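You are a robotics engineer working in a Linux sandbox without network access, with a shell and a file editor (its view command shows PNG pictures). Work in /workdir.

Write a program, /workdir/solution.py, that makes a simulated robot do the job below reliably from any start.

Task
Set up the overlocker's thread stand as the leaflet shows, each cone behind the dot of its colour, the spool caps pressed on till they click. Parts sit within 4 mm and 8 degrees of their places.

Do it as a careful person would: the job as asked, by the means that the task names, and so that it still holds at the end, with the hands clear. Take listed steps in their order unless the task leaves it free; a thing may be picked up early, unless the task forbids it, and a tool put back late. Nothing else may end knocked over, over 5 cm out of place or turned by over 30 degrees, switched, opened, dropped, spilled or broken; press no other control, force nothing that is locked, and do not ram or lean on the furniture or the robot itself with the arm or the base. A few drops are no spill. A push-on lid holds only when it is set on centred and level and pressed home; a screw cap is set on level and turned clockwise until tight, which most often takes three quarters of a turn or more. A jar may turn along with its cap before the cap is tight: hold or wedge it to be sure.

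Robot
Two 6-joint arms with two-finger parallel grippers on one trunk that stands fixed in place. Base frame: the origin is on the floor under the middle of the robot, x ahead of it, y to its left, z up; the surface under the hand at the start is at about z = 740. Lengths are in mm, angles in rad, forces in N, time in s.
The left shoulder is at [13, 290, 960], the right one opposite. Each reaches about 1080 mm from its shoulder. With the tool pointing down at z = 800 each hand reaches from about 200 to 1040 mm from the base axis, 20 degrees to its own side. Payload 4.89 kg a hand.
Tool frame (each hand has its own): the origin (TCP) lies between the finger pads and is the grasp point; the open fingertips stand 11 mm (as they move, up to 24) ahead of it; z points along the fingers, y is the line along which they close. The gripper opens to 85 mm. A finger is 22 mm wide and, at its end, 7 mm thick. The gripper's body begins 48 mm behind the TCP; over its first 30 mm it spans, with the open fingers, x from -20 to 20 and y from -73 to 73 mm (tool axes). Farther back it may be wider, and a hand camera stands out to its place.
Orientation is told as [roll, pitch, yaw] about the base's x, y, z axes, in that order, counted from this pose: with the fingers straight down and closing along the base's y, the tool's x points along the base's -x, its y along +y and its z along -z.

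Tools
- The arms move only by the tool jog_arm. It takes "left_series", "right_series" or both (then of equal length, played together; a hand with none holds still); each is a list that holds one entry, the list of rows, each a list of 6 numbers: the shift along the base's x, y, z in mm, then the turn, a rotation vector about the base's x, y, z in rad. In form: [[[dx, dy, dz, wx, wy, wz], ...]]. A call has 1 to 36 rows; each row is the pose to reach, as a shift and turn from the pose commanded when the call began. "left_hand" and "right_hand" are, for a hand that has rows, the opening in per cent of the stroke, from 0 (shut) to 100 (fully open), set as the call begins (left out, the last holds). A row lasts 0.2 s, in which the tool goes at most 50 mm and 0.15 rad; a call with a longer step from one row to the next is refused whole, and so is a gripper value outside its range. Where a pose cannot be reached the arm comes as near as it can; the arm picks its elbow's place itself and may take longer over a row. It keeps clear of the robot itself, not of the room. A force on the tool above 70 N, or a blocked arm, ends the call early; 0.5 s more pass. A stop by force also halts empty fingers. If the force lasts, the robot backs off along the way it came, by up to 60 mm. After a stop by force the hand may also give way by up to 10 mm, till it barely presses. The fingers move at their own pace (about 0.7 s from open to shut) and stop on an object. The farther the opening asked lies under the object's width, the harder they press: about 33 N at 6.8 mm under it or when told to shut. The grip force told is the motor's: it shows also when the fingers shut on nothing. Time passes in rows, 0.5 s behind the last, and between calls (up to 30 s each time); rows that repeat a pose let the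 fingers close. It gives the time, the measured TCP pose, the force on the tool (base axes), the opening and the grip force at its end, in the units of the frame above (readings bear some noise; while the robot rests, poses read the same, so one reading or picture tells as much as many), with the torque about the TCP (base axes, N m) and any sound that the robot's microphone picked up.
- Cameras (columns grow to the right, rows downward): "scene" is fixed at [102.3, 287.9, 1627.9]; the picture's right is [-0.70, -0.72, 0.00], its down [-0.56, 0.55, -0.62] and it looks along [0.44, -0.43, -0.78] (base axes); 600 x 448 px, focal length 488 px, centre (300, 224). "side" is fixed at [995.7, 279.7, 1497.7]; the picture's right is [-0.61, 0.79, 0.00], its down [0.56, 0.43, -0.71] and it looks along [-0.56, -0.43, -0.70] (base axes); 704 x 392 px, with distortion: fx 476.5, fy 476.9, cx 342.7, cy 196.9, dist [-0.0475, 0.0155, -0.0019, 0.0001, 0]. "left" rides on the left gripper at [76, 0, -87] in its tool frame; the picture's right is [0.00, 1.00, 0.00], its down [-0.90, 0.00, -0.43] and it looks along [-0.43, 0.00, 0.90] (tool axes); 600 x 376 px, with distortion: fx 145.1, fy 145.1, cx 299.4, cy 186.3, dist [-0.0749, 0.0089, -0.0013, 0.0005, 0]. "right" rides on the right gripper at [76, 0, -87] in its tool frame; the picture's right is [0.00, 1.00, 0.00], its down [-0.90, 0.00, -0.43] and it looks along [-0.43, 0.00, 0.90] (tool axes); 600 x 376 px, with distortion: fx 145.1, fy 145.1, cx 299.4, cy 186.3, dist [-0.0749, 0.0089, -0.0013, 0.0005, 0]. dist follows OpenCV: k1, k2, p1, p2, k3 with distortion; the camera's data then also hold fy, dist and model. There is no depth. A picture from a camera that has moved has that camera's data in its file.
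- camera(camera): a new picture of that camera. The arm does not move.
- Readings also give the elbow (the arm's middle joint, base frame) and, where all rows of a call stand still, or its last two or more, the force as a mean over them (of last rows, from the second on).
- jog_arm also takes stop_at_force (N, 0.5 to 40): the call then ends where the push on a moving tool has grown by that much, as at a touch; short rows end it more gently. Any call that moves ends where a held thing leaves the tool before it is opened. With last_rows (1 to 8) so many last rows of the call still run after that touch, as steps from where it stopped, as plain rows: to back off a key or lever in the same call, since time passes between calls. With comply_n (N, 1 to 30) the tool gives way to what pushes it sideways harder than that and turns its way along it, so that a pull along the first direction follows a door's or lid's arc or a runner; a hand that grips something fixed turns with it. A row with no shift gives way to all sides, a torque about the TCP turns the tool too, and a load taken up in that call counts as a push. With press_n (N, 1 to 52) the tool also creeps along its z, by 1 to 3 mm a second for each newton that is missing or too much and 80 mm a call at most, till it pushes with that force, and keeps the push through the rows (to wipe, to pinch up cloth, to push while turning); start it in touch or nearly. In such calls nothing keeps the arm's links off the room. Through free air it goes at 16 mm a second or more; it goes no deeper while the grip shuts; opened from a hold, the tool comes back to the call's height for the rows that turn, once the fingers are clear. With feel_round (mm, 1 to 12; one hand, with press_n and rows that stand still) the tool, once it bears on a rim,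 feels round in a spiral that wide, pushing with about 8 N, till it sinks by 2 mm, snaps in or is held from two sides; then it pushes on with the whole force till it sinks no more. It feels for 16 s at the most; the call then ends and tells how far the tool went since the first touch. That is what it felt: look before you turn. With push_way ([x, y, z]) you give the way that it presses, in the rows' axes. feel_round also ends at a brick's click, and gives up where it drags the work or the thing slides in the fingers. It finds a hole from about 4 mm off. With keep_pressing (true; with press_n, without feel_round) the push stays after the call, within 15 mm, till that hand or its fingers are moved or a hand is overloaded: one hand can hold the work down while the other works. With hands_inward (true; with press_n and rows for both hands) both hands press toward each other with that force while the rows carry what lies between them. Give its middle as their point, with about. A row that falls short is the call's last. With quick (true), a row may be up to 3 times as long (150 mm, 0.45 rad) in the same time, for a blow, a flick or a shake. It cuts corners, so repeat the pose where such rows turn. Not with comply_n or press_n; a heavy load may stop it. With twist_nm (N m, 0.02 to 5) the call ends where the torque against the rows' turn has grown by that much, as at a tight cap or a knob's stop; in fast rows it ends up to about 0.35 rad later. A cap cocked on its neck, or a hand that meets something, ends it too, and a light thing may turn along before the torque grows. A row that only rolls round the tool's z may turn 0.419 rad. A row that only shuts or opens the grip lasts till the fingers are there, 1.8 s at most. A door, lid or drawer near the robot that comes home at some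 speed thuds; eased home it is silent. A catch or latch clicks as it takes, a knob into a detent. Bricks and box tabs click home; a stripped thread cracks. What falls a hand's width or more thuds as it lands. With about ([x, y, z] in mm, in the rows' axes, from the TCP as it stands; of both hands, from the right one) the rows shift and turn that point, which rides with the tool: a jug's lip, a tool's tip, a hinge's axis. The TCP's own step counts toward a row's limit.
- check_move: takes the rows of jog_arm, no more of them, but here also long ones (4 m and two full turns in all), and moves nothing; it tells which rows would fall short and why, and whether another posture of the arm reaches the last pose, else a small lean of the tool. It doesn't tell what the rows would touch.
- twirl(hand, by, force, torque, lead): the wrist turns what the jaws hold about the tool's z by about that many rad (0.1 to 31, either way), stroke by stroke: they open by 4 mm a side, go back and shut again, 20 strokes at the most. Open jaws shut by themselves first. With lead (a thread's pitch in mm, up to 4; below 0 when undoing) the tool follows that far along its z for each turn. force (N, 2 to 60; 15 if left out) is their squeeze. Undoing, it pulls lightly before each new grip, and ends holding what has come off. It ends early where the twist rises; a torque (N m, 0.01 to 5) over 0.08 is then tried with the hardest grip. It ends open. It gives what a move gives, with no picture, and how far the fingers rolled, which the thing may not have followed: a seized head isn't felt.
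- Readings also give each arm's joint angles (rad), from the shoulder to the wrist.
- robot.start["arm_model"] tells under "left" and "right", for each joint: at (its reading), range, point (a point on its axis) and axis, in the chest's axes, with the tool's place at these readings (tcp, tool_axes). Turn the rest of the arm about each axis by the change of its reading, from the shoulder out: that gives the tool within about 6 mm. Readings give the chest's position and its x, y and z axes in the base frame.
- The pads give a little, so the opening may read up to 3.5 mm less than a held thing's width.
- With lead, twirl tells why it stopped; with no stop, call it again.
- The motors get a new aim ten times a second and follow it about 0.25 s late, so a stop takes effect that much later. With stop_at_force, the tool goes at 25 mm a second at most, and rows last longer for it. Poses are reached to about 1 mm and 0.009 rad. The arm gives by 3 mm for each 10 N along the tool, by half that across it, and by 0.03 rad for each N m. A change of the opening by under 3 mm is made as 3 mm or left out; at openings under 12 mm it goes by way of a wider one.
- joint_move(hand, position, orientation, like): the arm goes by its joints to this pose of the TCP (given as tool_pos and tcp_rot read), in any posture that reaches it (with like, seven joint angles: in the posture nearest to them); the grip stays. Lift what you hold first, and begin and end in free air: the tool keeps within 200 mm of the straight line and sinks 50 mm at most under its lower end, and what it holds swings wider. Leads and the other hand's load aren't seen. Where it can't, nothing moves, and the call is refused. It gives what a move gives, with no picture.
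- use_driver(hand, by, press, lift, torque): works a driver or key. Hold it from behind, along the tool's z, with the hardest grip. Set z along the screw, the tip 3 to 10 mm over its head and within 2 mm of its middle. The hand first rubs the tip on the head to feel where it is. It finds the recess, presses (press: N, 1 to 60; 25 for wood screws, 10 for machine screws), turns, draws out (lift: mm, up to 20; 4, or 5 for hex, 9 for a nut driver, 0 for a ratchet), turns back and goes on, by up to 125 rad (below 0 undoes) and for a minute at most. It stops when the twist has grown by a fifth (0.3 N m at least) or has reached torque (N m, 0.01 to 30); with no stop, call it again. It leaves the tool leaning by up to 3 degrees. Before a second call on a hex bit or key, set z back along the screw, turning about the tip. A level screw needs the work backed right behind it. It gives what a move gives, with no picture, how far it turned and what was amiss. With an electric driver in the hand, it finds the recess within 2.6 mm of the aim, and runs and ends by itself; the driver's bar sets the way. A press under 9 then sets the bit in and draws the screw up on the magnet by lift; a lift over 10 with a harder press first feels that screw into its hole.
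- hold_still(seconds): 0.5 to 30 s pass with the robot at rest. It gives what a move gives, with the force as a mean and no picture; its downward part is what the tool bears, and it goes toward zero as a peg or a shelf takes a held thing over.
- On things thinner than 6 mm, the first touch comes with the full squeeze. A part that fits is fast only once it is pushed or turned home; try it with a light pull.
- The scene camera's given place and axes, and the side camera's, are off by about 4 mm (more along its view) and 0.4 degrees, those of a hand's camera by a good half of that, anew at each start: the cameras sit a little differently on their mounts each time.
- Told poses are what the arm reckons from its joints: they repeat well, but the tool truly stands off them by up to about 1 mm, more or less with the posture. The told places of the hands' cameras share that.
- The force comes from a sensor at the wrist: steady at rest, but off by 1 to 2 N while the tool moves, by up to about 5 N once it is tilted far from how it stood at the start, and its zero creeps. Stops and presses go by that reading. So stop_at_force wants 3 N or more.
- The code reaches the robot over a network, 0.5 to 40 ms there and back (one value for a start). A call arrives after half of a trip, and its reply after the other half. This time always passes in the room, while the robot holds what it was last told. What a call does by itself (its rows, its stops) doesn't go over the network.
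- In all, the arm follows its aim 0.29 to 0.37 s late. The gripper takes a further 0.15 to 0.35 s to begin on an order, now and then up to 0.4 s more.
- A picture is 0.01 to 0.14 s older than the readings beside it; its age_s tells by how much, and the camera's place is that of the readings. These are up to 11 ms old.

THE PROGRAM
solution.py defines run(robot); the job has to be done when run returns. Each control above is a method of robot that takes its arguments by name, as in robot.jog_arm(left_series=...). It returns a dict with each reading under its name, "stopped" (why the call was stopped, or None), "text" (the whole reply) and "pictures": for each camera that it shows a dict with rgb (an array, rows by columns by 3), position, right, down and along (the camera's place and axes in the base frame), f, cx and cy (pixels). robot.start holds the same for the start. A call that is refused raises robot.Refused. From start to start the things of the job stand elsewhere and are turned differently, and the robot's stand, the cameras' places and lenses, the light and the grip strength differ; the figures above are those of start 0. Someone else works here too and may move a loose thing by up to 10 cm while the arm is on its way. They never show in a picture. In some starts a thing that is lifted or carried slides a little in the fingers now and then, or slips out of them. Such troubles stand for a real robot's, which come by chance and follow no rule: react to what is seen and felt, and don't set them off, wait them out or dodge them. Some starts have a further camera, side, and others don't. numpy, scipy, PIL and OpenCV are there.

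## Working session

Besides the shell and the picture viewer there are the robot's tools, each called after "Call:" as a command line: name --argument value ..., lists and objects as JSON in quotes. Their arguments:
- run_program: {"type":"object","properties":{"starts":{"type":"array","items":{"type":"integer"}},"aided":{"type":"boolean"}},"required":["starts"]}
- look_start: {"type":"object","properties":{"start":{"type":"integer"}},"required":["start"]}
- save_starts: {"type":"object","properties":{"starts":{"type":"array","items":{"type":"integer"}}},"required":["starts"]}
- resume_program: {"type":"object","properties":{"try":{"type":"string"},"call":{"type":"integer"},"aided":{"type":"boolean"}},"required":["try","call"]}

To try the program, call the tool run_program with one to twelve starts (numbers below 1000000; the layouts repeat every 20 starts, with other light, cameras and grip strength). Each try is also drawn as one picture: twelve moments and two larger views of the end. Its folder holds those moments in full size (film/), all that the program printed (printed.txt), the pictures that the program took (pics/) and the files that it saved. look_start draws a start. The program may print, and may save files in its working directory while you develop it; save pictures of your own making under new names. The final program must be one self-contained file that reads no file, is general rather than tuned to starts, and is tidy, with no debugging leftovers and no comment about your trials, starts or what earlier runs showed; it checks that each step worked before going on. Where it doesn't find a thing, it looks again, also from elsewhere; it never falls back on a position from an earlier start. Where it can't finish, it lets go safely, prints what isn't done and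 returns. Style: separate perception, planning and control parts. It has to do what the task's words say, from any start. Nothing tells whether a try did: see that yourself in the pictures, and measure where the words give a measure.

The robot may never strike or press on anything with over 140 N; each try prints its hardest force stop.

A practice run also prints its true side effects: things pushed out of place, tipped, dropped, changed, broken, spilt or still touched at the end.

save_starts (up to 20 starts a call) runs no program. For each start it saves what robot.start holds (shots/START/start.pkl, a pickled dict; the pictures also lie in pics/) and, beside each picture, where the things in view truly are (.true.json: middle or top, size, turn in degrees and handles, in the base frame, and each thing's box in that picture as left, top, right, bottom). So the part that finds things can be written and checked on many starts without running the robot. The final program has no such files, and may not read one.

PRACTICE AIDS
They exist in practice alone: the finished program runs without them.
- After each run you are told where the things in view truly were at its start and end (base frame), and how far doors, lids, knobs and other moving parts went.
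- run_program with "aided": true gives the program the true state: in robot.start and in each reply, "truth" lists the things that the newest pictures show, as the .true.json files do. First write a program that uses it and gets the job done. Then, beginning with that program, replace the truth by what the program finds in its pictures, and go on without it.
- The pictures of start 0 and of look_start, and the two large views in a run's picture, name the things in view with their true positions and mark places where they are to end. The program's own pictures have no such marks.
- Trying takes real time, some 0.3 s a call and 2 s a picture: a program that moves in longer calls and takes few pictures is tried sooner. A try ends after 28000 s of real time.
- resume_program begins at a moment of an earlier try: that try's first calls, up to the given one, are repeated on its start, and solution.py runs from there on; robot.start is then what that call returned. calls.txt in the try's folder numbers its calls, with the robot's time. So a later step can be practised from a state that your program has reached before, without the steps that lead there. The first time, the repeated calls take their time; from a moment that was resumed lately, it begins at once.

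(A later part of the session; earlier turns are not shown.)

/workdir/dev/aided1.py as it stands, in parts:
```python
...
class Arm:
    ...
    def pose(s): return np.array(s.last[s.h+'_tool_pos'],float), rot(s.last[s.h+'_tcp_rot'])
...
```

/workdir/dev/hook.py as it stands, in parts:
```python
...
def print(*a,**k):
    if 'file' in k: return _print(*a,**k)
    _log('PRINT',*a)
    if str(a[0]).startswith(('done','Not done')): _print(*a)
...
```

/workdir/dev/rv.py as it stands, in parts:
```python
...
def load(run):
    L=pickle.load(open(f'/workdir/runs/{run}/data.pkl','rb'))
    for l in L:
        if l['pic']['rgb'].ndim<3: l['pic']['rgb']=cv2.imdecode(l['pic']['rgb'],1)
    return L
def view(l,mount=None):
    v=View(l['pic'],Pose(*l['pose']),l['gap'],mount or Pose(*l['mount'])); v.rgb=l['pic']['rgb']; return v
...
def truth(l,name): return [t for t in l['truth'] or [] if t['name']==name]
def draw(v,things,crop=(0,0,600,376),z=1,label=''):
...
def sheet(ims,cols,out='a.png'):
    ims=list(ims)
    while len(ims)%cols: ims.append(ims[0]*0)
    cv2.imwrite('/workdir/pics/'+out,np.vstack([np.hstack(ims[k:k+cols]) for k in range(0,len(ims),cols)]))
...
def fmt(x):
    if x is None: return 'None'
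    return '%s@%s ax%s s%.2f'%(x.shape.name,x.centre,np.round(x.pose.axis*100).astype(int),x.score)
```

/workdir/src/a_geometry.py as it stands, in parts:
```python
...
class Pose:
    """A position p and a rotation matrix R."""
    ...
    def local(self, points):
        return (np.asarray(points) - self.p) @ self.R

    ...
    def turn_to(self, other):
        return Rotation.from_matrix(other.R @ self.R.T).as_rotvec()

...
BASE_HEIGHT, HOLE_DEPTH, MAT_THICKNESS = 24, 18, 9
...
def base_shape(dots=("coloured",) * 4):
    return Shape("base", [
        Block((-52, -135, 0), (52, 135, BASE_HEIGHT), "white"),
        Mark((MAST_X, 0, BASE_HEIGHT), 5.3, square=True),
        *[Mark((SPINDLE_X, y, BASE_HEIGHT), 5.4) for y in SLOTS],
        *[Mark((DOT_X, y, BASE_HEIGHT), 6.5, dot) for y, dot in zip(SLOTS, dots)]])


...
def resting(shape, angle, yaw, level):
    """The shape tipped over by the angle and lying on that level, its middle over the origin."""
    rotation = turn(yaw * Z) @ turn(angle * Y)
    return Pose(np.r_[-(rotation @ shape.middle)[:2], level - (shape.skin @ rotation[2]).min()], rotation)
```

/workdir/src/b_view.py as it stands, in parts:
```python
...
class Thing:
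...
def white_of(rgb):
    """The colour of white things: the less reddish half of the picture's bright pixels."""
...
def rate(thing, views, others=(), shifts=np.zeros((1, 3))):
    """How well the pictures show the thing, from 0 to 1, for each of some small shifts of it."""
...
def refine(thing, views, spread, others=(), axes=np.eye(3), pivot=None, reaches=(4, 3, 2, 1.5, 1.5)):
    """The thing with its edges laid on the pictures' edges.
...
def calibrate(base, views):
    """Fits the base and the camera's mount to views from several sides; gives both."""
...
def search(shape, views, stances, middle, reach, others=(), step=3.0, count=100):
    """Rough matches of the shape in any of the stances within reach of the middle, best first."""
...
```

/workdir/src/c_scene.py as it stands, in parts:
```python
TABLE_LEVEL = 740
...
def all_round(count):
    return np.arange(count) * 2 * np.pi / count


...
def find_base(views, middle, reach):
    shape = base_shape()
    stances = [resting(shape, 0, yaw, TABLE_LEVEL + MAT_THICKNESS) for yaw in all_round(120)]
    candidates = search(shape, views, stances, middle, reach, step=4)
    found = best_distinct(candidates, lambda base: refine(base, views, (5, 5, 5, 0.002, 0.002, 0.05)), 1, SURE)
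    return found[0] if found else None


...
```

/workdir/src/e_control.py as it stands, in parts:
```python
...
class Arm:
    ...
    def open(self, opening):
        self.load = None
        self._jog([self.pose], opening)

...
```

```bash
cd /workdir && cat dev/hook.py dev/fault.py dev/rv.py dev/lg.sh dev/ed.py
```

```text
# ---- dev hook ----
import pickle, time, traceback, collections
_OUT=open('log.txt','w'); _PICS=[]; _S=dict(job=None,truth=[],clock=0,taps=0); _ERR=[]
def _log(*a): print('%.1f'%_S['clock'],*a,file=_OUT,flush=True)
np.set_printoptions(precision=1,suppress=True,linewidth=220)
def _fmt(x):
    if isinstance(x,Thing): return '%s@%s ax%s s%.2f'%(x.shape.name,x.centre,np.round(x.pose.axis*100).astype(int),x.score)+_vs(x)
    if isinstance(x,Pose): return 'P%s z%s y%s'%(x.p,np.round(x.axis*100).astype(int),np.round(x.R[:,1]*100).astype(int))
    if isinstance(x,Plan): return 'Plan lean %.2f above %s spot %s'%(x.grip.lean,x.grip.from_above,x.spot and _fmt(x.spot))
    if isinstance(x,(list,tuple)): return '['+', '.join(map(_fmt,x))+']'
    if isinstance(x,(View,Planner,Terrain)): return type(x).__name__
    if isinstance(x,(Shape,Arm)): return x.name
    if isinstance(x,float): return '%.2f'%x
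    return str(x)
def _vs(x):
    n=x.shape.name; n={'base':'thread stand base','mast':'square mast'}.get(n,'overlocker cone' if n.endswith(' cone') else n)
    c=x.pose.apply([-19,0,10]) if x.shape is GUIDE else x.centre
    T=[t for t in _S['truth'] if t['name']==n]
    if not T: return ''
    t=min(T,key=lambda t:np.linalg.norm(c-t['centre'])); return ' (err %s tilt %s)'%(c-t['centre'],t['tilt'])
def _trace(cls,name,args=True):
    f=getattr(cls,name) if cls else globals()[name]
    def g(*a,**k):
        t0=time.process_time()
        try: r=f(*a,**k)
        except Mishap as e: _log('  !',name,e); raise
        _log(name,_fmt(a[1:] if cls else a[:2]) if args else '','->',_fmt(r),'cpu%.1f'%(time.process_time()-t0)); return r
    if cls: setattr(cls,name,g)
    else: globals()[name]=g
for n in ('measure','locate','check_seated','slide_home','look_for_base','relocate_base','set_down','pick','attempt'): _trace(Job,n)
_trace(Planner,'plan',False); _trace(Scene,'find_strays',False); _trace(Scene,'examine',False); _trace(Planner,'landing',False); _trace(None,'find_pushed',False); _trace(None,'measure_load'); _trace(None,'calibrate'); _trace(None,'read_dots',False)
def _after(cls,name,fn):
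    f=getattr(cls,name)
    def g(s,*a,**k):
        r=f(s,*a,**k); fn(s,r,*a); return r
    setattr(cls,name,g)
_after(Scene,'take_stock',lambda s,r,v:[_log('  stock',_fmt(t)) for t in s.things()[1:]])
_after(Scene,'follow_base',lambda s,r,*a:_log('follow_base',r,_fmt(s.base)))
def _sh(s,r,step,level):
    if not r: _S['taps']+=1; _ERR.append(step.shape.name)
    if s.arm.load: _log('  short %.1f'%(s.arm.held().pose.p[2]-level),_fmt(s.arm.held()))
_after(Job,'slide_home',_sh)
class _Robot:
    def __init__(s,r): s.r=r; s.start=r.start; s.Refused=r.Refused; s.n=0
    def __getattr__(s,name):
        def call(**k):
            if name=='jog_arm': k=_fault(s,k)
            r=getattr(s.r,name)(**k); s.n+=1
            _S['clock']=r.get('clock',_S['clock']); _S['truth']=r.get('truth',[]) or _S['truth']
            h='left' if 'left_series' in k else 'right'
            extra=[l for l in r['text'].split('\n') if not l.startswith(('clock','left_','right_','chest')) and 'joints allow' not in l]
            if name=='jog_arm': _log('   jog',h[0],len(k[h+'_series'][0]),r[h+'_tool_pos'],r[h+'_tcp_rot'],'F',r[h+'_wrist_force'],'gap',r[h+'_finger_gap'],extra or '')
            elif name=='check_move' and 'every' not in r['text']: _log('   check',r['text'][:230])
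            elif name=='camera':
                a=getattr(_S['job'],k['camera']); p=dict(r['pictures'][k['camera']]); p['rgb']=cv2.imencode('.png',np.asarray(p['rgb']))[1]
                _PICS.append(dict(pic=p,h=a.name,pose=(a.pose.p,a.pose.R),gap=a.gap,mount=(a.mount.p,a.mount.R),truth=r.get('truth'),clock=_S['clock'],tag=str(len(_PICS)),
                    things=[(t.shape.name,t.pose.p,t.pose.R) for t in (_S['job'].scene.things() if _S['job'].scene else [])+([a.held()] if a.load else [])]))
                _log('   pic',len(_PICS)-1)
            return r
        return call
def _fault(s,k): return k
_print=print
def print(*a,**k):
    if 'file' in k: return _print(*a,**k)
    _log('PRINT',*a)
    if str(a[0]).startswith(('done','Not done')): _print(*a)
def run(robot):
    t0=time.process_time(); r=_Robot(robot); _S['job']=job=Job(r)
    try: job.run()
    except Exception: traceback.print_exc(); _log(traceback.format_exc())
    finally:
        pickle.dump(_PICS,open('data.pkl','wb'))
        print('done %d/18 clock %.0f cpu %.0f calls %d pics %d taps %s'%(sum(s.done for s in job.steps),_S['clock'],time.process_time()-t0,r.n,len(_PICS),dict(collections.Counter(_ERR))))


# ---- fault injection: open the gripper during some carries ----
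import random
_F=dict(rng=None,seen=set())
FAULT=dict(spindle=0.3,holder=0.3,cone=0.3,cap=0.3,mast=0.5,guide=0.5)
def _fault(s,k):
    job=_S['job']; arm=job.arm
    if _F['rng'] is None: _F['rng']=random.Random(str(s.start['left_tool_pos'])+str(np.asarray(s.start['pictures']['left']['rgb']).sum()))
    rng=_F['rng']
    if not (arm and arm.load) or 'stop_at_force' in k: return k
    rows=k[arm.name+'_series'][0]; key=len(job.scene.fitted),arm.load.shape.name
    if len(rows)<12 or key in _F['seen']: return k
    _F['seen'].add(key)
    if rng.random()>FAULT[arm.load.shape.name.split()[-1]]: return k
    n=rng.randrange(1,len(rows)); rep=s.r.jog_arm(**{arm.name+'_series':[rows[:n]]})
    if rep['stopped']: return {arm.name+'_series':[[[0]*6]]}
    d=np.array(rows[n])-rows[n-1]; d[3:]=0
    s.r.jog_arm(**{arm.name+'_series':[[list(map(float,d*i*0.6)) for i in (1,2,3)]],arm.name+'_hand':(arm.width+14)/0.85})
    print('FAULT',arm.load.shape.name,'row',n,'of',len(rows),rep[arm.name+'_tool_pos'])
    arm.width=200
    return {arm.name+'_series':[[[0]*6]]}
"""helpers to replay dev-hook data: L=load(run); v=view(L[i]); T=things(L[i])"""
import pickle,glob,os,time,sys
for f in sorted(glob.glob('/workdir/src/[a-f]_*.py')): exec(compile(open(f).read(),f,'exec'))
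np.set_printoptions(precision=1,suppress=True,linewidth=220)
SH={s.name:s for s in [base_shape(),RACK,SPINDLE,HOLDER,CAP,MAST,GUIDE,*CONES.values()]}
def load(run):
    L=pickle.load(open(f'/workdir/runs/{run}/data.pkl','rb'))
    for l in L:
        if l['pic']['rgb'].ndim<3: l['pic']['rgb']=cv2.imdecode(l['pic']['rgb'],1)
    return L
def view(l,mount=None):
    v=View(l['pic'],Pose(*l['pose']),l['gap'],mount or Pose(*l['mount'])); v.rgb=l['pic']['rgb']; return v
def things(l): return [Thing(SH[n],Pose(p,R)) for n,p,R in l['things']]
def truth(l,name): return [t for t in l['truth'] or [] if t['name']==name]
def draw(v,things,crop=(0,0,600,376),z=1,label=''):
    x0,y0,x1,y1=crop
    im=cv2.resize((255*(v.rgb[y0:y1,x0:x1,::-1]/255)**.7).astype(np.uint8),None,fx=z,fy=z,interpolation=cv2.INTER_CUBIC)
    f=lambda uv: ((uv-[x0,y0]+.5)*z-.5)
    for t in things:
        P,N=v.outline(t,[o for o in things if o is not t])
        for q in f(v.project(P)):
            if np.abs(q).max()<5000: cv2.circle(im,(int(round(q[0])),int(round(q[1]))),1 if z>1.5 else 0,(0,255,0),-1)
    cv2.putText(im,str(label),(3,14),0,0.5,(255,0,255),1)
    return im
def sheet(ims,cols,out='a.png'):
    ims=list(ims)
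    while len(ims)%cols: ims.append(ims[0]*0)
    cv2.imwrite('/workdir/pics/'+out,np.vstack([np.hstack(ims[k:k+cols]) for k in range(0,len(ims),cols)]))
def show(run,idx,crop=(150,40,450,280),z=2,cols=3,over=True):
    L=load(run) if isinstance(run,str) else run
    sheet([draw(view(L[i]),things(L[i]) if over else [],crop,z,i) for i in idx],cols)
def fmt(x):
    if x is None: return 'None'
    return '%s@%s ax%s s%.2f'%(x.shape.name,x.centre,np.round(x.pose.axis*100).astype(int),x.score)
#!/bin/bash
# lg.sh run t0 t1 [width] : condensed log
awk -v a=$2 -v b=$3 '$1>=a && $1<=b' /workdir/runs/$1/log.txt | grep -v "   pic\|jog.*\] gap [0-9.]* $\|changed by as much\|follow_base True\|attempt .*True\|^[0-9.]* locate\|^[0-9.]* pick \[\|slide_home\|  ! " | sed 's/ cpu[0-9.]*//; s/  */ /g; s/\[ /[/g; s/ mm along the base//; s/, \[View[^]]*\], [0-9.]*//' | cut -c1-${4:-230}
def sub(f,a,b,n=1):
    f='/workdir/src/'+f if '/' not in f else f
    s=open(f).read(); assert s.count(a)>=1,(f,a); assert n==0 or s.count(a)==n,(f,a,s.count(a)); open(f,'w').write(s.replace(a,b))
def between(f,a,b,new):
    """replace from the start of a up to (not including) b"""
    f='/workdir/src/'+f if '/' not in f else f
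    s=open(f).read(); assert s.count(a)==1,(f,a,s.count(a)); i=s.index(a); j=s.index(b,i+1) if b else len(s); open(f,'w').write(s[:i]+new+s[j:])
```

```bash
cd /workdir && grep PRINT runs/013_start4/log.txt | cut -c1-200; echo; cat runs/013_start3/log.txt | cut -c1-200 | head -60
```

```text
138.6 PRINT FAULT spindle row 18 of 36 [470.4, 90.4, 865.1]
144.8 PRINT spindle at -96 mm along the base: the spindle slipped out of the left hand
209.0 PRINT FAULT spindle row 22 of 28 [472.8, -33.6, 864.3]
216.1 PRINT spindle at -32 mm along the base: the spindle slipped out of the left hand
322.0 PRINT FAULT spindle row 6 of 22 [544.8, 189.3, 991.2]
325.8 PRINT spindle at +96 mm along the base: the spindle slipped out of the left hand
441.9 PRINT FAULT cone holder row 20 of 30 [418.4, -85.6, 847.1]
448.6 PRINT cone holder at +32 mm along the base: the cone holder slipped out of the right hand
494.8 PRINT cone holder at +32 mm along the base: no grip suits the cone holder
577.9 PRINT cone holder at +32 mm along the base: no grip suits the cone holder
661.1 PRINT cone holder at +32 mm along the base: no grip suits the cone holder
743.0 PRINT cone holder at +32 mm along the base: no grip suits the cone holder
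825.3 PRINT cone holder at +32 mm along the base: no grip suits the cone holder
908.9 PRINT cone holder at +32 mm along the base: no grip suits the cone holder
992.4 PRINT cone holder at +32 mm along the base: no grip suits the cone holder
1076.4 PRINT cone holder at +32 mm along the base: no grip suits the cone holder
1165.0 PRINT FAULT cone holder row 22 of 27 [479.8, -116.6, 892.2]
1172.1 PRINT cone holder at -96 mm along the base: the cone holder slipped out of the left hand
1223.6 PRINT cone holder at -96 mm along the base: no grip suits the cone holder
1305.8 PRINT cone holder at -96 mm along the base: no grip suits the cone holder
1390.2 PRINT cone holder at -96 mm along the base: no grip suits the cone holder
1473.1 PRINT cone holder at -96 mm along the base: no grip suits the cone holder
1556.3 PRINT cone holder at -96 mm along the base: no grip suits the cone holder
1638.9 PRINT cone holder at -96 mm along the base: no grip suits the cone holder
1722.2 PRINT cone holder at -96 mm along the base: no grip suits the cone holder
1806.2 PRINT cone holder at -96 mm along the base: no grip suits the cone holder
1822.0 PRINT FAULT red cone row 8 of 25 [426.6, 103.1, 880.9]
1826.2 PRINT red cone at -32 mm along the base: the red cone slipped out of the left hand
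1925.1 PRINT red cone at -32 mm along the base: the fingers met something over the red cone
1941.9 PRINT red cone at -32 mm along the base: the fingers met something over the red cone
1958.9 PRINT red cone at -32 mm along the base: the fingers met something over the red cone
2057.0 PRINT red cone at -32 mm along the base: the fingers met something over the red cone
2156.9 PRINT yellow cone at +96 mm along the base: the base does not stay put
2268.6 PRINT yellow cone at +96 mm along the base: the base does not stay put
2371.8 PRINT yellow cone at +96 mm along the base: the base does not stay put
2444.1 PRINT yellow cone at +96 mm along the base: the base does not stay put
2516.9 PRINT yellow cone at +96 mm along the base: the base does not stay put
2590.2 PRINT yellow cone at +96 mm along the base: the base does not stay put
2664.8 PRINT yellow cone at +96 mm along the base: the base does not stay put
2680.7 PRINT yellow cone at +96 mm along the base: the yellow cone slipped out of the left hand
2780.2 PRINT yellow cone at +96 mm along the base: the base does not stay put
2795.6 PRINT FAULT mast row 3 of 19 [545.4, 146.2, 961.4]
2798.8 PRINT mast at +0 mm along the base: the mast slipped out of the left hand
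2844.7 PRINT mast at +0 mm along the base: no grip suits the mast
2899.7 PRINT mast at +0 mm along the base: no grip suits the mast
3012.2 PRINT mast at +0 mm along the base: no mast was found
3113.4 PRINT mast at +0 mm along the base: no mast was found
3227.8 PRINT mast at +0 mm along the base: no mast was found
3338.9 PRINT mast at +0 mm along the base: no mast was found
3448.5 PRINT mast at +0 mm along the base: no mast was found
3558.6 PRINT mast at +0 mm along the base: no mast was found
3566.9 PRINT Not done: cone holder at +32 mm along the base
3566.9 PRINT Not done: cone holder at -96 mm along the base
3566.9 PRINT Not done: blue cone at -96 mm along the base
3566.9 PRINT Not done: red cone at -32 mm along the base
3566.9 PRINT Not done: green cone at +32 mm along the base
3566.9 PRINT Not done: yellow cone at +96 mm along the base
3566.9 PRINT Not done: spool cap at +96 mm along the base
3566.9 PRINT Not done: spool cap at +32 mm along the base
3566.9 PRINT Not done: spool cap at -32 mm along the base
3566.9 PRINT Not done: spool cap at -96 mm along the base
3566.9 PRINT Not done: mast at +0 mm along the base
3566.9 PRINT Not done: thread guide at +0 mm along the base
3566.9 PRINT done 6/18 clock 3567 cpu 593 calls 1945 pics 555 taps {'yellow cone': 1}

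2.2    jog l 8 [519.6, 279.5, 1059.8] [-0.002, -0.002, 0.0] F [0.1, -0.8, 1.1] gap 85.1 
2.2    pic 0
3.6    jog r 3 [520.7, -279.9, 1059.8] [0.0, 0.0, 0.002] F [0.0, -0.6, -0.3] gap 85.1 
3.6    pic 1
7.4    jog l 10 [740.3, 280.7, 1059.7] [0.0, 0.002, -0.002] F [-0.4, 0.4, 0.0] gap 85.1 
7.4    pic 2
10.1    jog r 10 [739.3, -280.0, 1060.2] [0.0, 0.002, 0.002] F [-0.1, -0.3, 0.0] gap 85.1 
10.1    pic 3
14.9    jog l 15 [380.1, 279.4, 1060.0] [0.0, 0.0, 0.0] F [0.2, 0.2, 0.7] gap 85.1 
14.9    pic 4
18.5    jog r 14 [379.7, -280.2, 1060.3] [0.0, -0.003, -0.007] F [0.1, -0.4, -0.3] gap 85.1 
18.5    pic 5
23.0    jog l 13 [619.8, 480.9, 1060.0] [-0.002, 0.002, 0.0] F [0.3, 0.7, 0.1] gap 85.1 
23.0    pic 6
26.3    jog r 13 [620.3, -80.0, 1059.5] [-0.005, 0.0, 0.0] F [-0.1, -0.2, -0.3] gap 85.1 
26.3    pic 7
31.5    jog r 16 [620.0, -480.0, 1060.5] [0.004, 0.0, 0.002] F [0.0, 0.5, 0.1] gap 85.1 
31.5    pic 8
35.4    jog l 16 [620.3, 79.3, 1060.4] [0.0, 0.0, 0.0] F [-0.2, 0.7, 0.8] gap 85.1 
35.4    pic 9
35.4   ! look_for_base the base was not found
35.4 PRINT Not done: the whole stand, because the base was not found
35.4 PRINT done 0/18 clock 35 cpu 7 calls 20 pics 10 taps {}
```

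```bash
cd /workdir && cat > /tmp/t1.py <<'E'
exec(open('dev/rv.py').read())
L=load('013_start3')
V=[view(l) for l in L]
for k in range(0,10,2):
    shape=base_shape()
    stances = [resting(shape, 0, yaw, TABLE_LEVEL + MAT_THICKNESS) for yaw in all_round(120)]
    x,y=((520, 0), (740, 0), (380, 0), (620, 200), (620, -200))[k//2]
    c=search(shape,V[k:k+2],stances,(x+40,y),(320,400),step=4)
    print(k,[fmt(t) for t in c[:3]])
    print('  ',[fmt(refine(t,V[k:k+2],(5,5,5,.002,.002,.05))) for t in c[:3]])
print(truth(L[0],'thread stand base'), white_of(L[0]['pic']['rgb'].astype(float)))
sheet([draw(v,[]) for v in V[:4]],2)
E
python /tmp/t1.py
```

```text
0 ['base@[488.  -37.3 761. ] ax[  0   0 100] s0.33', 'base@[488.  -38.7 761. ] ax[  0   0 100] s0.27', 'base@[494.7 -38.7 761. ] ax[  0   0 100] s0.26']
   ['base@[488.3 -36.2 761.3] ax[  0   0 100] s0.35', 'base@[488.3 -40.1 757.1] ax[  0   0 100] s0.38', 'base@[498.5 -40.3 756.9] ax[  0   0 100] s0.35']
2 ['base@[488. -36. 761.] ax[  0   0 100] s0.38', 'base@[488.  -37.3 761. ] ax[  0   0 100] s0.28', 'base@[486.7 -36.  761. ] ax[  0   0 100] s0.25']
   ['base@[488.9 -35.4 761.4] ax[  0   0 100] s0.39', 'base@[488.9 -35.4 761.4] ax[  0   0 100] s0.39', 'base@[488.9 -35.4 761.4] ax[  0   0 100] s0.38']
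4 ['base@[498.7 -42.7 761. ] ax[  0   0 100] s0.35', 'base@[496. -44. 761.] ax[  0   0 100] s0.29', 'base@[496. -40. 761.] ax[  0   0 100] s0.27']
   ['base@[499.6 -40.6 757.7] ax[  0   0 100] s0.36', 'base@[499.6 -40.6 757.7] ax[  0   0 100] s0.36', 'base@[499.6 -40.6 757.7] ax[  0   0 100] s0.36']
6 ['base@[500. -40. 761.] ax[  0   0 100] s0.37', 'base@[500. -40. 761.] ax[  0   0 100] s0.23', 'base@[496.  -38.7 761. ] ax[  0   0 100] s0.21']
   ['base@[498.8 -39.8 756.8] ax[  0   0 100] s0.40', 'base@[498.8 -39.8 756.8] ax[  0   0 100] s0.40', 'base@[498.8 -39.8 756.8] ax[  0   0 100] s0.40']
8 ['base@[490.7 -37.3 761. ] ax[  0   0 100] s0.35', 'base@[493.3 -38.7 761. ] ax[  0   0 100] s0.23', 'base@[498.7 -42.7 761. ] ax[  0   0 100] s0.21']
   ['base@[489.9 -37.  760.9] ax[  0   0 100] s0.37', 'base@[494.1 -39.7 756.9] ax[  0   0 100] s0.30', 'base@[499.1 -39.8 757.1] ax[  0   0 100] s0.37']
[{'name': 'thread stand base', 'centre': [495.0, -40.0, 761.0], 'size': [270.0, 104.0, 24.0], 'yaw': -90.0, 'tilt': 0, 'foot_top_z': [749.0, 773.0]}] [190. 192. 188.]
```

View /workdir/pics/a.png

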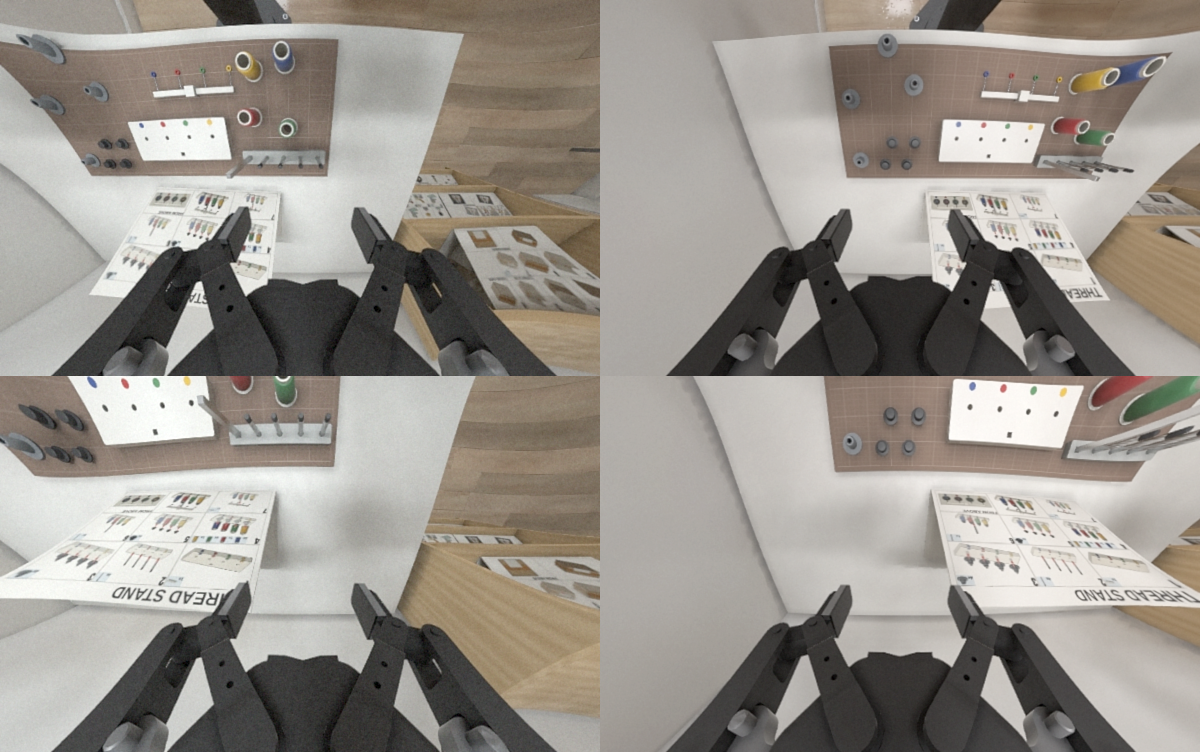

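```bash
cd /workdir && cat > /tmp/t1.py <<'E'
exec(open('dev/rv.py').read())
L=load('013_start3')
V=[view(l) for l in L[:2]]
shape=base_shape()
stances = [resting(shape, 0, yaw, TABLE_LEVEL + MAT_THICKNESS) for yaw in all_round(120)]
c=search(shape,V,stances,(560,0),(320,400),step=4)
print([(fmt(t),round(t.pose.yaw,2)) for t in c[:6]])
t=Thing(shape,Pose((495,-40,749)))
print(rate(t,V), fmt(refine(t,V,(5,5,5,.002,.002,.05))))
ims=[]
for v in V:
    for n in ('coloured','white'):
        ims.append(cv2.cvtColor((v.maps[n]*255).astype(np.uint8),cv2.COLOR_GRAY2BGR))
sheet(ims,2)
E
python /tmp/t1.py
```

```text
[('base@[488.  -37.3 761. ] ax[  0   0 100] s0.33', 0.0), ('base@[488.  -38.7 761. ] ax[  0   0 100] s0.27', -0.05), ('base@[494.7 -38.7 761. ] ax[  0   0 100] s0.26', 0.05), ('base@[489.3  26.7 761. ] ax[  0   0 100] s0.18', 0.0), ('base@[493.3 -41.3 761. ] ax[  0   0 100] s0.16', -0.1), ('base@[489.3 -36.  761. ] ax[  0   0 100] s0.15', 0.1)]
[0.2] base@[498.5 -40.4 757. ] ax[  0   0 100] s0.35
```

View /workdir/pics/a.png

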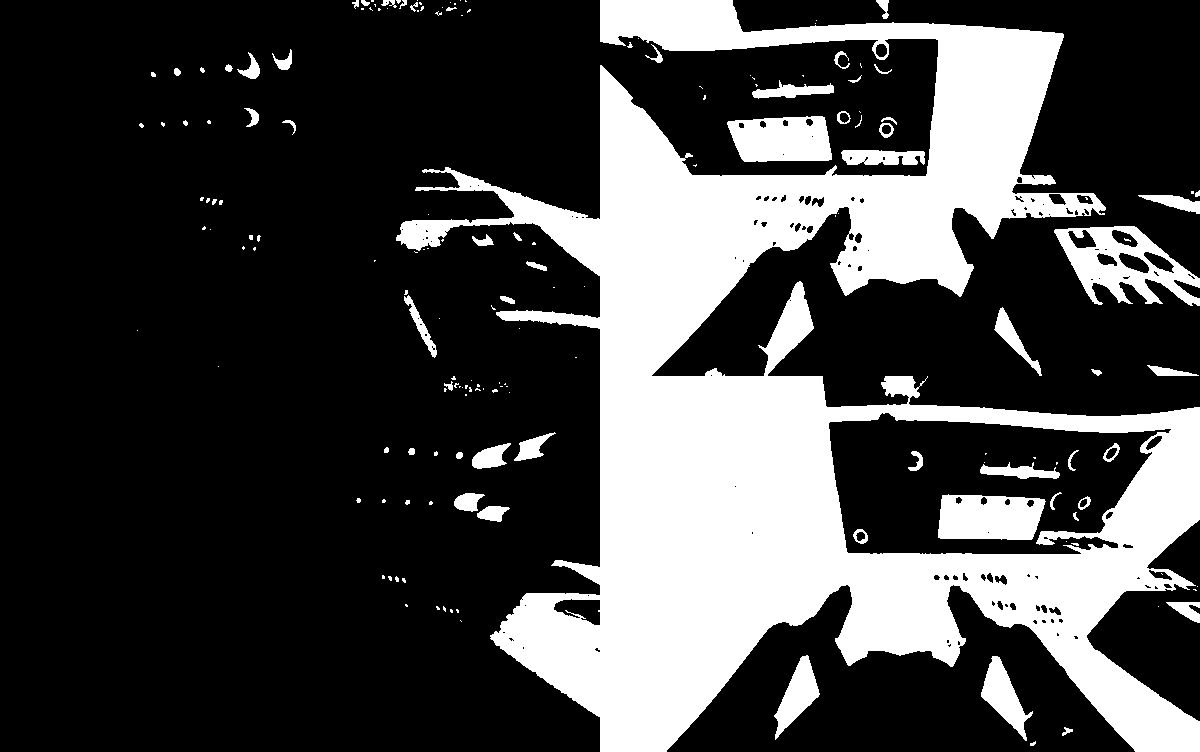

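```bash
cd /workdir && cat > /tmp/t1.py <<'E'
exec(open('dev/rv.py').read())
L=load('013_start3')
V=[view(l) for l in L]
for v,l in zip(V,L):
    b=find_base([v],(560,0),(320,400))
    print(l['h'],fmt(b), l['pic'].get('age_s'), l['pic']['f'],l['pic']['cx'],l['pic']['cy'], v.tool.local(v.camera.p))
b=Thing(base_shape(),Pose((495,-40,749)))
for h in ('left','right'):
    r,m=calibrate(b,[v for v,l in zip(V,L) if l['h']==h])
    print(h,fmt(r),m.p,np.degrees(Pose().turn_to(m)))
E
python /tmp/t1.py; grep -h "^[0-9.]* calibrate" runs/01[123]*/log.txt | cut -c1-260
```

```text
left base@[488.3 -37.2 760.3] ax[  0   0 100] s0.75 0.077 145.1 299.4 186.3 [ 75.7   0.6 -87.3]
right base@[498.4 -41.5 758.4] ax[  0   0 100] s0.79 0.094 145.1 299.4 186.3 [ 75.5  -0.  -87. ]
left base@[488.5 -36.3 760.5] ax[  0   0 100] s0.75 0.095 145.1 299.4 186.3 [ 76.3   0.5 -87.4]
right base@[499.4 -40.3 756.4] ax[  0   0 100] s0.85 0.081 145.1 299.4 186.3 [ 75.6   0.1 -87.3]
left base@[487.7 -38.6 759.7] ax[  0   0 100] s0.63 0.072 145.1 299.4 186.3 [ 76.    0.7 -87.6]
right base@[498.6 -42.3 760.2] ax[  0   0 100] s0.68 0.08 145.1 299.4 186.3 [ 75.3   0.1 -86.9]
left base@[487.4 -36.4 759.5] ax[  0   0 100] s0.66 0.093 145.1 299.4 186.3 [ 76.5   0.6 -87.2]
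right base@[498.8 -39.7 756.4] ax[  0   0 100] s0.88 0.07 145.1 299.4 186.3 [ 75.7   0.4 -87.3]
right base@[499.3 -42.2 759. ] ax[  0   0 100] s0.78 0.095 145.1 299.4 186.3 [ 75.5   0.4 -87.1]
left base@[490.  -37.  761.1] ax[  0   0 100] s0.89 0.077 145.1 299.4 186.3 [ 76.    0.6 -87.4]
left base@[491.9 -39.  760.9] ax[  0   0 100] s0.63 [-0.   0.1  0.1] [-0.2 -0.  -0.4]
right base@[496.4 -41.6 756.1] ax[  0   0 100] s0.67 [-0.1 -0.1 -0.2] [ 0.3 -0.1 -0.2]
62.7 calibrate [base@[ 544.7 -140.9  759.3] ax[  0   0 100] s0.67 (err [-0.3 -0.9 -1.7] tilt 0), [View, View, View, View]] -> [base@[ 544.6 -140.   760.3] ax[  0   0 100] s0.86 (err [-0.4 -0.  -0.7] tilt 0), P[ 0.2  1.6 -0.2] z[  0   0 100] y[  0 100   0]] cpu
83.7 calibrate [base@[ 544.6 -140.   760.3] ax[  0   0 100] s0.86 (err [-0.4 -0.  -0.7] tilt 0), [View, View, View, View]] -> [base@[ 545.3 -139.4  761.9] ax[  0   0 100] s0.88 (err [0.3 0.6 0.9] tilt 0), P[ 0.9  0.8 -2.5] z[  0   0 100] y[  0 100   0]] cpu0.1
78.2 calibrate [base@[ 544.6 -140.8  759.5] ax[  0   0 100] s0.66 (err [-0.4 -0.8 -1.5] tilt 0), [View, View, View, View]] -> [base@[ 544.7 -140.   760.8] ax[  0   0 100] s0.86 (err [-0.3 -0.  -0.2] tilt 0), P[-0.1  1.8 -0.4] z[  0   0 100] y[  0 100   0]] cpu
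103.0 calibrate [base@[ 544.7 -140.   760.8] ax[  0   0 100] s0.86 (err [-0.3 -0.  -0.2] tilt 0), [View, View, View, View]] -> [base@[ 545.3 -139.5  761.3] ax[  0   0 100] s0.88 (err [0.3 0.5 0.3] tilt 0), P[ 1.2  0.9 -2. ] z[  0   0 100] y[  0 100   0]] cpu0.
79.1 calibrate [base@[442.1 -89.2 761.9] ax[  0   0 100] s0.53 (err [-2.9  0.8  0.9] tilt 0), [View, View, View, View]] -> [base@[444.7 -90.2 761.1] ax[  0   0 100] s0.91 (err [-0.3 -0.2  0.1] tilt 0), P[0.3 1.  2.9] z[  0   0 100] y[  0 100   0]] cpu0.1
103.3 calibrate [base@[444.7 -90.2 761.1] ax[  0   0 100] s0.91 (err [-0.3 -0.2  0.1] tilt 0), [View, View, View, View]] -> [base@[445.3 -90.7 761.6] ax[  0   0 100] s0.91 (err [ 0.3 -0.7  0.6] tilt 0), P[-0.7 -0.2 -3. ] z[  0   0 100] y[  0 100   0]] cpu0.1
81.5 calibrate [base@[ 431.8 -165.2  758.4] ax[  0   0 100] s0.74 (err [-2.2  0.8 -2.6] tilt 0), [View, View, View, View]] -> [base@[ 434.3 -166.   761.7] ax[  0   0 100] s0.90 (err [ 0.3 -0.   0.7] tilt 0), P[-0.2 -0.6 -0.2] z[  0   0 100] y[  0 100   0]] cpu
105.8 calibrate [base@[ 434.3 -166.   761.7] ax[  0   0 100] s0.90 (err [ 0.3 -0.   0.7] tilt 0), [View, View, View, View]] -> [base@[ 433.4 -165.6  760.9] ax[  0   0 100] s0.91 (err [-0.6  0.4 -0.1] tilt 0), P[-0.7  2.7 -2.3] z[  0   0 100] y[  0 100   0]] cp
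78.5 calibrate [base@[546.4 -39.6 759.5] ax[  0   0 100] s0.79 (err [ 1.4  0.4 -1.5] tilt 0), [View, View, View, View]] -> [base@[545.  -40.1 761.4] ax[  0   0 100] s0.90 (err [ 0.  -0.1  0.4] tilt 0), P[ 1.7 -0.4  3.3] z[  0   0 100] y[  0 100   0]] cpu0.1
103.5 calibrate [base@[545.  -40.1 761.4] ax[  0   0 100] s0.90 (err [ 0.  -0.1  0.4] tilt 0), [View, View, View, View]] -> [base@[545.8 -40.4 761.2] ax[  0   0 100] s0.90 (err [ 0.8 -0.4  0.2] tilt 0), P[ 0.  -0.4 -0.1] z[  0   0 100] y[  0 100   0]] cpu0.1
77.4 calibrate [base@[490.8 -42.5 764.4] ax[  0   0 100] s0.69 (err [-4.2 -2.5  3.4] tilt 0), [View, View, View, View]] -> [base@[494.8 -39.8 761. ] ax[  0   0 100] s0.90 (err [-0.2  0.2 -0. ] tilt 0), P[-1.5  3.  -1.2] z[  0   0 100] y[  0 100   0]] cpu0.1
101.8 calibrate [base@[494.8 -39.8 761. ] ax[  0   0 100] s0.90 (err [-0.2  0.2 -0. ] tilt 0), [View, View, View, View]] -> [base@[495.4 -40.7 761.2] ax[  0   0 100] s0.86 (err [ 0.4 -0.7  0.2] tilt 0), P[ 1.  -0.2  4.5] z[  0   0 100] y[  0 100   0]] cpu0.1
```

```bash
cd /workdir && dev/lg.sh 013_start4 441 580 220; dev/lg.sh 013_start4 1165 1230 220
```

```text
441.9 PRINT FAULT cone holder row 20 of 30 [418.4, -85.6, 847.1]
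448.6 PRINT cone holder at +32: the cone holder slipped out of the right hand
461.6 find_strays -> [cone holder@[437.2 -79. 756.2] ax[66 -1 -75] s0.37 (err [15.2 -0. -15.8] tilt 41)]
479.5 examine -> cone holder@[436.8 -78.4 756.4] ax[67 0 -74] s0.47 (err [14.8 0.6 -15.6] tilt 41)
479.5 plan -> None
494.8 measure [cone holder@[437.4 -79.4 756.6] ax[67 0 -74] s0.60 (err [15.4 -0.4 -15.4] tilt 41)] -> True
494.8 plan -> None
494.8 PRINT cone holder at +32: no grip suits the cone holder
507.5 find_strays -> [cone holder@[437.1 -79.6 756. ] ax[67 1 -74] s0.25 (err [15.1 -0.6 -16. ] tilt 41)]
523.6 find_strays -> []
543.5 find_strays -> [cone holder@[423.6 -70.8 749.2] ax[-50 53 -68] s0.15 (err [1.6 8.2 -22.8] tilt 41)]
562.7 examine -> cone holder@[436.8 -78.4 756.4] ax[67 0 -74] s0.49 (err [14.8 0.6 -15.6] tilt 41)
562.7 plan -> None
577.9 measure [cone holder@[437.2 -79.6 756.3] ax[67 0 -75] s0.59 (err [15.2 -0.6 -15.7] tilt 41)] -> True
577.9 plan -> None
577.9 PRINT cone holder at +32: no grip suits the cone holder
1165.0 PRINT FAULT cone holder row 22 of 27 [479.8, -116.6, 892.2]
1172.1 PRINT cone holder at -96: the cone holder slipped out of the left hand
1191.5 find_strays -> [cone holder@[460.1 -97.4 786.7] ax[67 -55 -49] s0.41 (err [0.1 -0.4 0.7] tilt 120), cone holder@[422.3 -78.7 762.2] ax[0 0 100] s-0.55 (err [0.3 -0.7 0.2] tilt 0)]
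1208.2 examine -> cone holder@[459.8 -97.1 786.9] ax[67 -56 -49] s0.46 (err [-0.2 -0.1 0.9] tilt 120)
1208.2 plan -> None
1223.6 measure [cone holder@[460.5 -98. 786.8] ax[67 -55 -50] s0.69 (err [0.5 -1. 0.8] tilt 120)] -> True
1223.6 plan -> None
1223.6 PRINT cone holder at -96: no grip suits the cone holder
```

```bash
cd /workdir && ls runs/013_start4; dev/lg.sh 013_start4 1822 1945 220; dev/lg.sh 013_start4 2057 2160 220
```

```text
calls.txt
data.pkl
film
film.png
log.txt
pics
printed.txt
solution.py
1822.0 PRINT FAULT red cone row 8 of 25 [426.6, 103.1, 880.9]
1826.2 PRINT red cone at -32: the red cone slipped out of the left hand
1838.4 find_strays -> [red cone@[350.7 104.1 769.4] ax[-100 4 -7] s0.67 (err [0.7 -0.9 0.4] tilt 94)]
1857.4 examine -> red cone@[350.8 104.2 769.7] ax[-100 5 -7] s0.63 (err [0.8 -0.8 0.7] tilt 94)
1857.4 check left hand would fall short: row 5, 6, 7, 8, 9 (row 5: joint 6 at its end (1 is at the shoulder); short by 8.0 mm and 1.292 rad; another posture of the arm reaches the last pose)
1857.4 check left hand would fall short: row 5, 6, 7, 8, 9 (row 5: joint 6 at its end (1 is at the shoulder); short by 9.0 mm and 1.379 rad; another posture of the arm reaches the last pose)
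1857.4 landing -> [P[-16. 0. 33.] z[100 0 0] y[0 -100 0], P[483.7 157.5 772. ] z[-100 0 -7] y[0 -100 0]]
1857.4 plan -> Plan lean -1.57 above False spot P[483.7 157.5 772. ] z[-100 0 -7] y[0 -100 0]
1863.8 measure [red cone@[350.6 104.2 769.1] ax[-100 5 -7] s0.64 (err [0.6 -0.8 0.1] tilt 94)] -> True
1866.6 measure [red cone@[350.7 104.5 769.4] ax[-100 4 -7] s0.68 (err [0.7 -0.5 0.4] tilt 94)] -> True
1878.3 set_down [P[-16. 0. 33.] z[100 0 0] y[0 -100 0], P[483.7 157.5 772. ] z[-100 0 -7] y[0 -100 0], 60.50] -> None
1878.3 attempt [red cone at -32] -> False
1884.3 measure [red cone@[450.3 157.4 769.6] ax[-100 0 -7] s0.00 (err [1.3 -15.6 0.6] tilt 94)] -> False
1895.4 find_strays -> [red cone@[448.9 172.6 768.1] ax[-100 -6 -4] s0.68 (err [-0.1 -0.4 -0.9] tilt 94)]
1913.4 examine -> red cone@[449.6 172.6 769.8] ax[-100 -5 -7] s0.66 (err [0.6 -0.4 0.8] tilt 94)
1913.4 landing -> [P[7.3 4.2 55.5] z[-72 -42 -56] y[50 -87 0], P[450.8 157.5 749.2] z[0 0 100] y[0 -100 0]]
1913.4 plan -> Plan lean 0.98 above True spot P[450.8 157.5 749.2] z[0 0 100] y[0 -100 0]
1920.6 measure [red cone@[449.7 172.3 770. ] ax[-100 -6 -6] s0.65 (err [0.7 -0.7 1. ] tilt 94)] -> True
1925.1 PRINT red cone at -32: the fingers met something over the red cone
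1933.3 measure [red cone@[449.9 172.2 770. ] ax[-100 -6 -7] s0.70 (err [0.9 -0.8 1. ] tilt 94)] -> True
1933.3 landing -> [P[7.3 4.2 55.5] z[-72 -42 -56] y[50 -87 0], P[450.8 157.5 749.2] z[0 0 100] y[0 -100 0]]
1933.3 plan -> Plan lean 0.98 above True spot P[450.8 157.5 749.2] z[0 0 100] y[0 -100 0]
1938.8 measure [red cone@[449.7 172.1 769.9] ax[-100 -6 -7] s0.66 (err [0.7 -0.9 0.9] tilt 94)] -> True
1941.9 PRINT red cone at -32: the fingers met something over the red cone
2057.0 PRINT red cone at -32: the fingers met something over the red cone
2065.2 measure [red cone@[450.5 176. 772.9] ax[-99 -8 -15] s0.72 (err [1.5 0. 3.9] tilt 94)] -> True
2065.2 landing -> None
2065.2 landing -> [P[-15.7 0. 29.9] z[98 0 20] y[0 -100 0], P[483.7 157.5 772. ] z[-100 0 -7] y[0 -100 0]]
2065.2 plan -> Plan lean -1.77 above False spot P[483.7 157.5 772. ] z[-100 0 -7] y[0 -100 0]
2070.6 measure [red cone@[450.5 175.7 772.5] ax[-98 -7 -16] s0.64 (err [1.5 -0.3 3.5] tilt 94)] -> True
2073.5 measure [red cone@[450.4 175.9 771. ] ax[-99 -6 -15] s0.60 (err [1.4 -0.1 2. ] tilt 94)] -> True
2084.4 set_down [P[-15.7 0. 29.9] z[98 0 20] y[0 -100 0], P[483.7 157.5 772. ] z[-100 0 -7] y[0 -100 0], 60.50] -> None
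2084.4 attempt [red cone at -32] -> False
2089.5 measure [yellow cone@[345.4 169.3 781.6] ax[0 0 100] s0.94 (err [0.4 -0.7 -0.4] tilt 0)] -> True
2089.5 plan -> Plan lean 0.00 above True spot None
2092.1 measure [yellow cone@[345.5 169.1 782.1] ax[0 0 100] s0.89 (err [0.5 -0.9 0.1] tilt 0)] -> True
2094.8 measure [yellow cone@[345.5 169.1 782.2] ax[0 0 100] s0.86 (err [0.5 -0.9 0.2] tilt 0)] -> True
2103.0 measure_load [View, yellow cone@[487.1 55.4 903.7] ax[0 0 100] s0.00 (err [0.1 -1.6 0.7] tilt 0)] -> yellow cone@[487. 55.3 902.5] ax[0 0 100] s0.71 (err [0. -1.7 -0.5] tilt 0)
2103.0 follow_base False base@[495. -40.8 761.5] ax[0 0 100] s0.62 (err [-0. -0.8 0.5] tilt 0)
2108.6 find_pushed -> P[495.3 -41. 749.2] z[0 0 100] y[0 100 0]
2108.6 relocate_base [] -> None
2114.6 measure_load [View, yellow cone@[487.8 54.9 904.8] ax[0 0 100] s0.00 (err [0.8 -1.1 0.8] tilt 0)] -> yellow cone@[487.8 54.6 904.1] ax[0 0 100] s0.70 (err [0.8 -1.4 0.1] tilt 0)
2114.6 follow_base False base@[495.3 -41. 761.2] ax[0 0 100] s0.62 (err [0.3 -1. 0.2] tilt 0)
2120.2 find_pushed -> P[495. -41.3 749.3] z[0 0 100] y[0 100 0]
2120.2 relocate_base [] -> None
2126.1 measure_load [View, yellow cone@[487.4 55. 905. ] ax[0 1 100] s0.00 (err [0.4 -1. 1. ] tilt 0)] -> yellow cone@[487.3 54.7 904.1] ax[0 0 100] s0.71 (err [0.3 -1.3 0.1] tilt 0)
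2126.1 follow_base False base@[495. -41.3 761.3] ax[0 0 100] s0.62 (err [-0. -1.3 0.3] tilt 0)
2131.7 find_pushed -> P[495. -40.9 749.2] z[0 0 100] y[0 100 0]
2131.7 relocate_base [] -> None
2137.6 measure_load [View, yellow cone@[487.6 55.6 904.5] ax[0 0 100] s0.00 (err [0.6 -1.4 0.5] tilt 0)] -> yellow cone@[487.6 55.4 903.7] ax[0 0 100] s0.71 (err [0.6 -1.6 -0.3] tilt 0)
2137.6 follow_base False base@[495. -40.9 761.2] ax[0 0 100] s0.62 (err [-0. -0.9 0.2] tilt 0)
2143.1 find_pushed -> P[495. -41.1 749.2] z[0 0 100] y[0 100 0]
2143.1 relocate_base [] -> None
2144.7 landing -> [P[0. 0. 56.2] z[0 0 -100] y[-100 0 0], P[350.8 137.5 749.2] z[0 0 100] y[0 -100 0]]
2156.9 set_down [P[0. 0. 56.2] z[0 0 -100] y[-100 0 0], P[350.8 137.5 749.2] z[0 0 100] y[0 -100 0], 61.50] -> None
2156.9 PRINT yellow cone at +96: the base does not stay put
```

```bash
cd /workdir && awk '$1>=1913 && $1<=1943' runs/013_start4/log.txt | grep "jog\|pic" | cut -c1-260; dev/lg.sh 013_start4 2795 2905 220
```

```text
1913.4    jog l 13 [448.7, 96.5, 851.0] [0.002, 0.002, -1.569] F [0.4, 0.2, -0.1] gap 60.1 
1913.4    pic 298
1920.6    jog l 22 [426.5, 171.9, 829.1] [-0.003, 0.656, -3.098] F [0.8, -0.3, -1.2] gap 60.1 
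1920.6    pic 299
1922.1    jog l 4 [427.2, 170.8, 828.9] [0.007, 0.657, -3.069] F [0.9, 0.7, -1.8] gap 60.1 
1925.1    jog l 11 [426.2, 171.1, 781.1] [0.007, 0.651, -3.068] F [1.1, -0.3, -0.9] gap 60.1 ["stopped in row 11 (left hand): the force on the tool changed by as much as was asked; the commanded pose now lies on the row's line, as far along as the tool got"]
1925.1   ! pick the fingers met something over the red cone
1926.3    jog l 1 [427.1, 171.2, 781.2] [0.007, 0.651, -3.068] F [0.6, 0.0, -1.1] gap 82.1 
1927.9    jog l 5 [426.4, 171.2, 899.4] [0.007, 0.651, -3.068] F [1.2, -0.1, -1.9] gap 82.1 
1933.3    jog l 24 [450.2, 95.5, 845.0] [-0.004, 0.007, -1.58] F [-0.5, -0.4, -0.3] gap 61.9 
1933.3    pic 300
1938.8    jog l 22 [427.1, 171.2, 828.8] [0.003, 0.655, -3.077] F [1.0, -0.3, -1.8] gap 61.9 
1938.8    pic 301
1941.9    jog l 11 [426.8, 171.2, 781.1] [0.003, 0.653, -3.075] F [0.9, 0.4, -1.2] gap 61.9 ["stopped in row 11 (left hand): the force on the tool changed by as much as was asked; the commanded pose now lies on the row's line, as far along as the tool got"]
1941.9   ! pick the fingers met something over the red cone
2795.6 PRINT FAULT mast row 3 of 19 [545.4, 146.2, 961.4]
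2798.8 PRINT mast at +0: the mast slipped out of the left hand
2811.8 find_pushed -> P[544.9 234.3 749. ] z[0 0 100] y[0 100 0]
2811.8 find_strays -> [mast@[491.2 214.4 753.7] ax[-1 100 -2] s0.66 (err [-1.8 0.4 -0.3] tilt 90), mast@[650.3 -87.6 770.3] ax[9 -93 -36] s0.20 (err [157.3 -301.6 16.3] tilt 90), mast@[647.8 -82.7 783.4] ax[9 -92 -37] s0
2830.1 examine -> mast@[492.9 214.2 755.1] ax[0 -100 -1] s0.56 (err [-0.1 0.2 1.1] tilt 90)
2830.1 plan -> None
2844.7 measure [mast@[492.1 214. 753.8] ax[1 -100 0] s0.83 (err [-0.9 0. -0.2] tilt 90)] -> True
2844.7 plan -> None
2844.7 PRINT mast at +0: no grip suits the mast
2865.7 find_pushed -> P[544.8 234.2 749.2] z[0 0 100] y[0 100 0]
2865.7 find_strays -> [mast@[611.6 275. 746.1] ax[0 -100 -2] s0.68 (err [118.6 61. -7.9] tilt 90), mast@[491.9 214.4 754.8] ax[0 100 -1] s0.38 (err [-1.1 0.4 0.8] tilt 90), mast@[656.4 45.3 796.5] ax[-47 70 54] s0.19 (er
2884.3 examine -> mast@[612.6 275.9 747. ] ax[0 -100 0] s0.59 (err [119.6 61.9 -7. ] tilt 90)
2884.3 plan -> None
2899.7 measure [mast@[611.7 276.2 746.8] ax[-1 -100 0] s0.48 (err [118.7 62.2 -7.2] tilt 90)] -> True
2899.7 plan -> None
2899.7 PRINT mast at +0: no grip suits the mast
```

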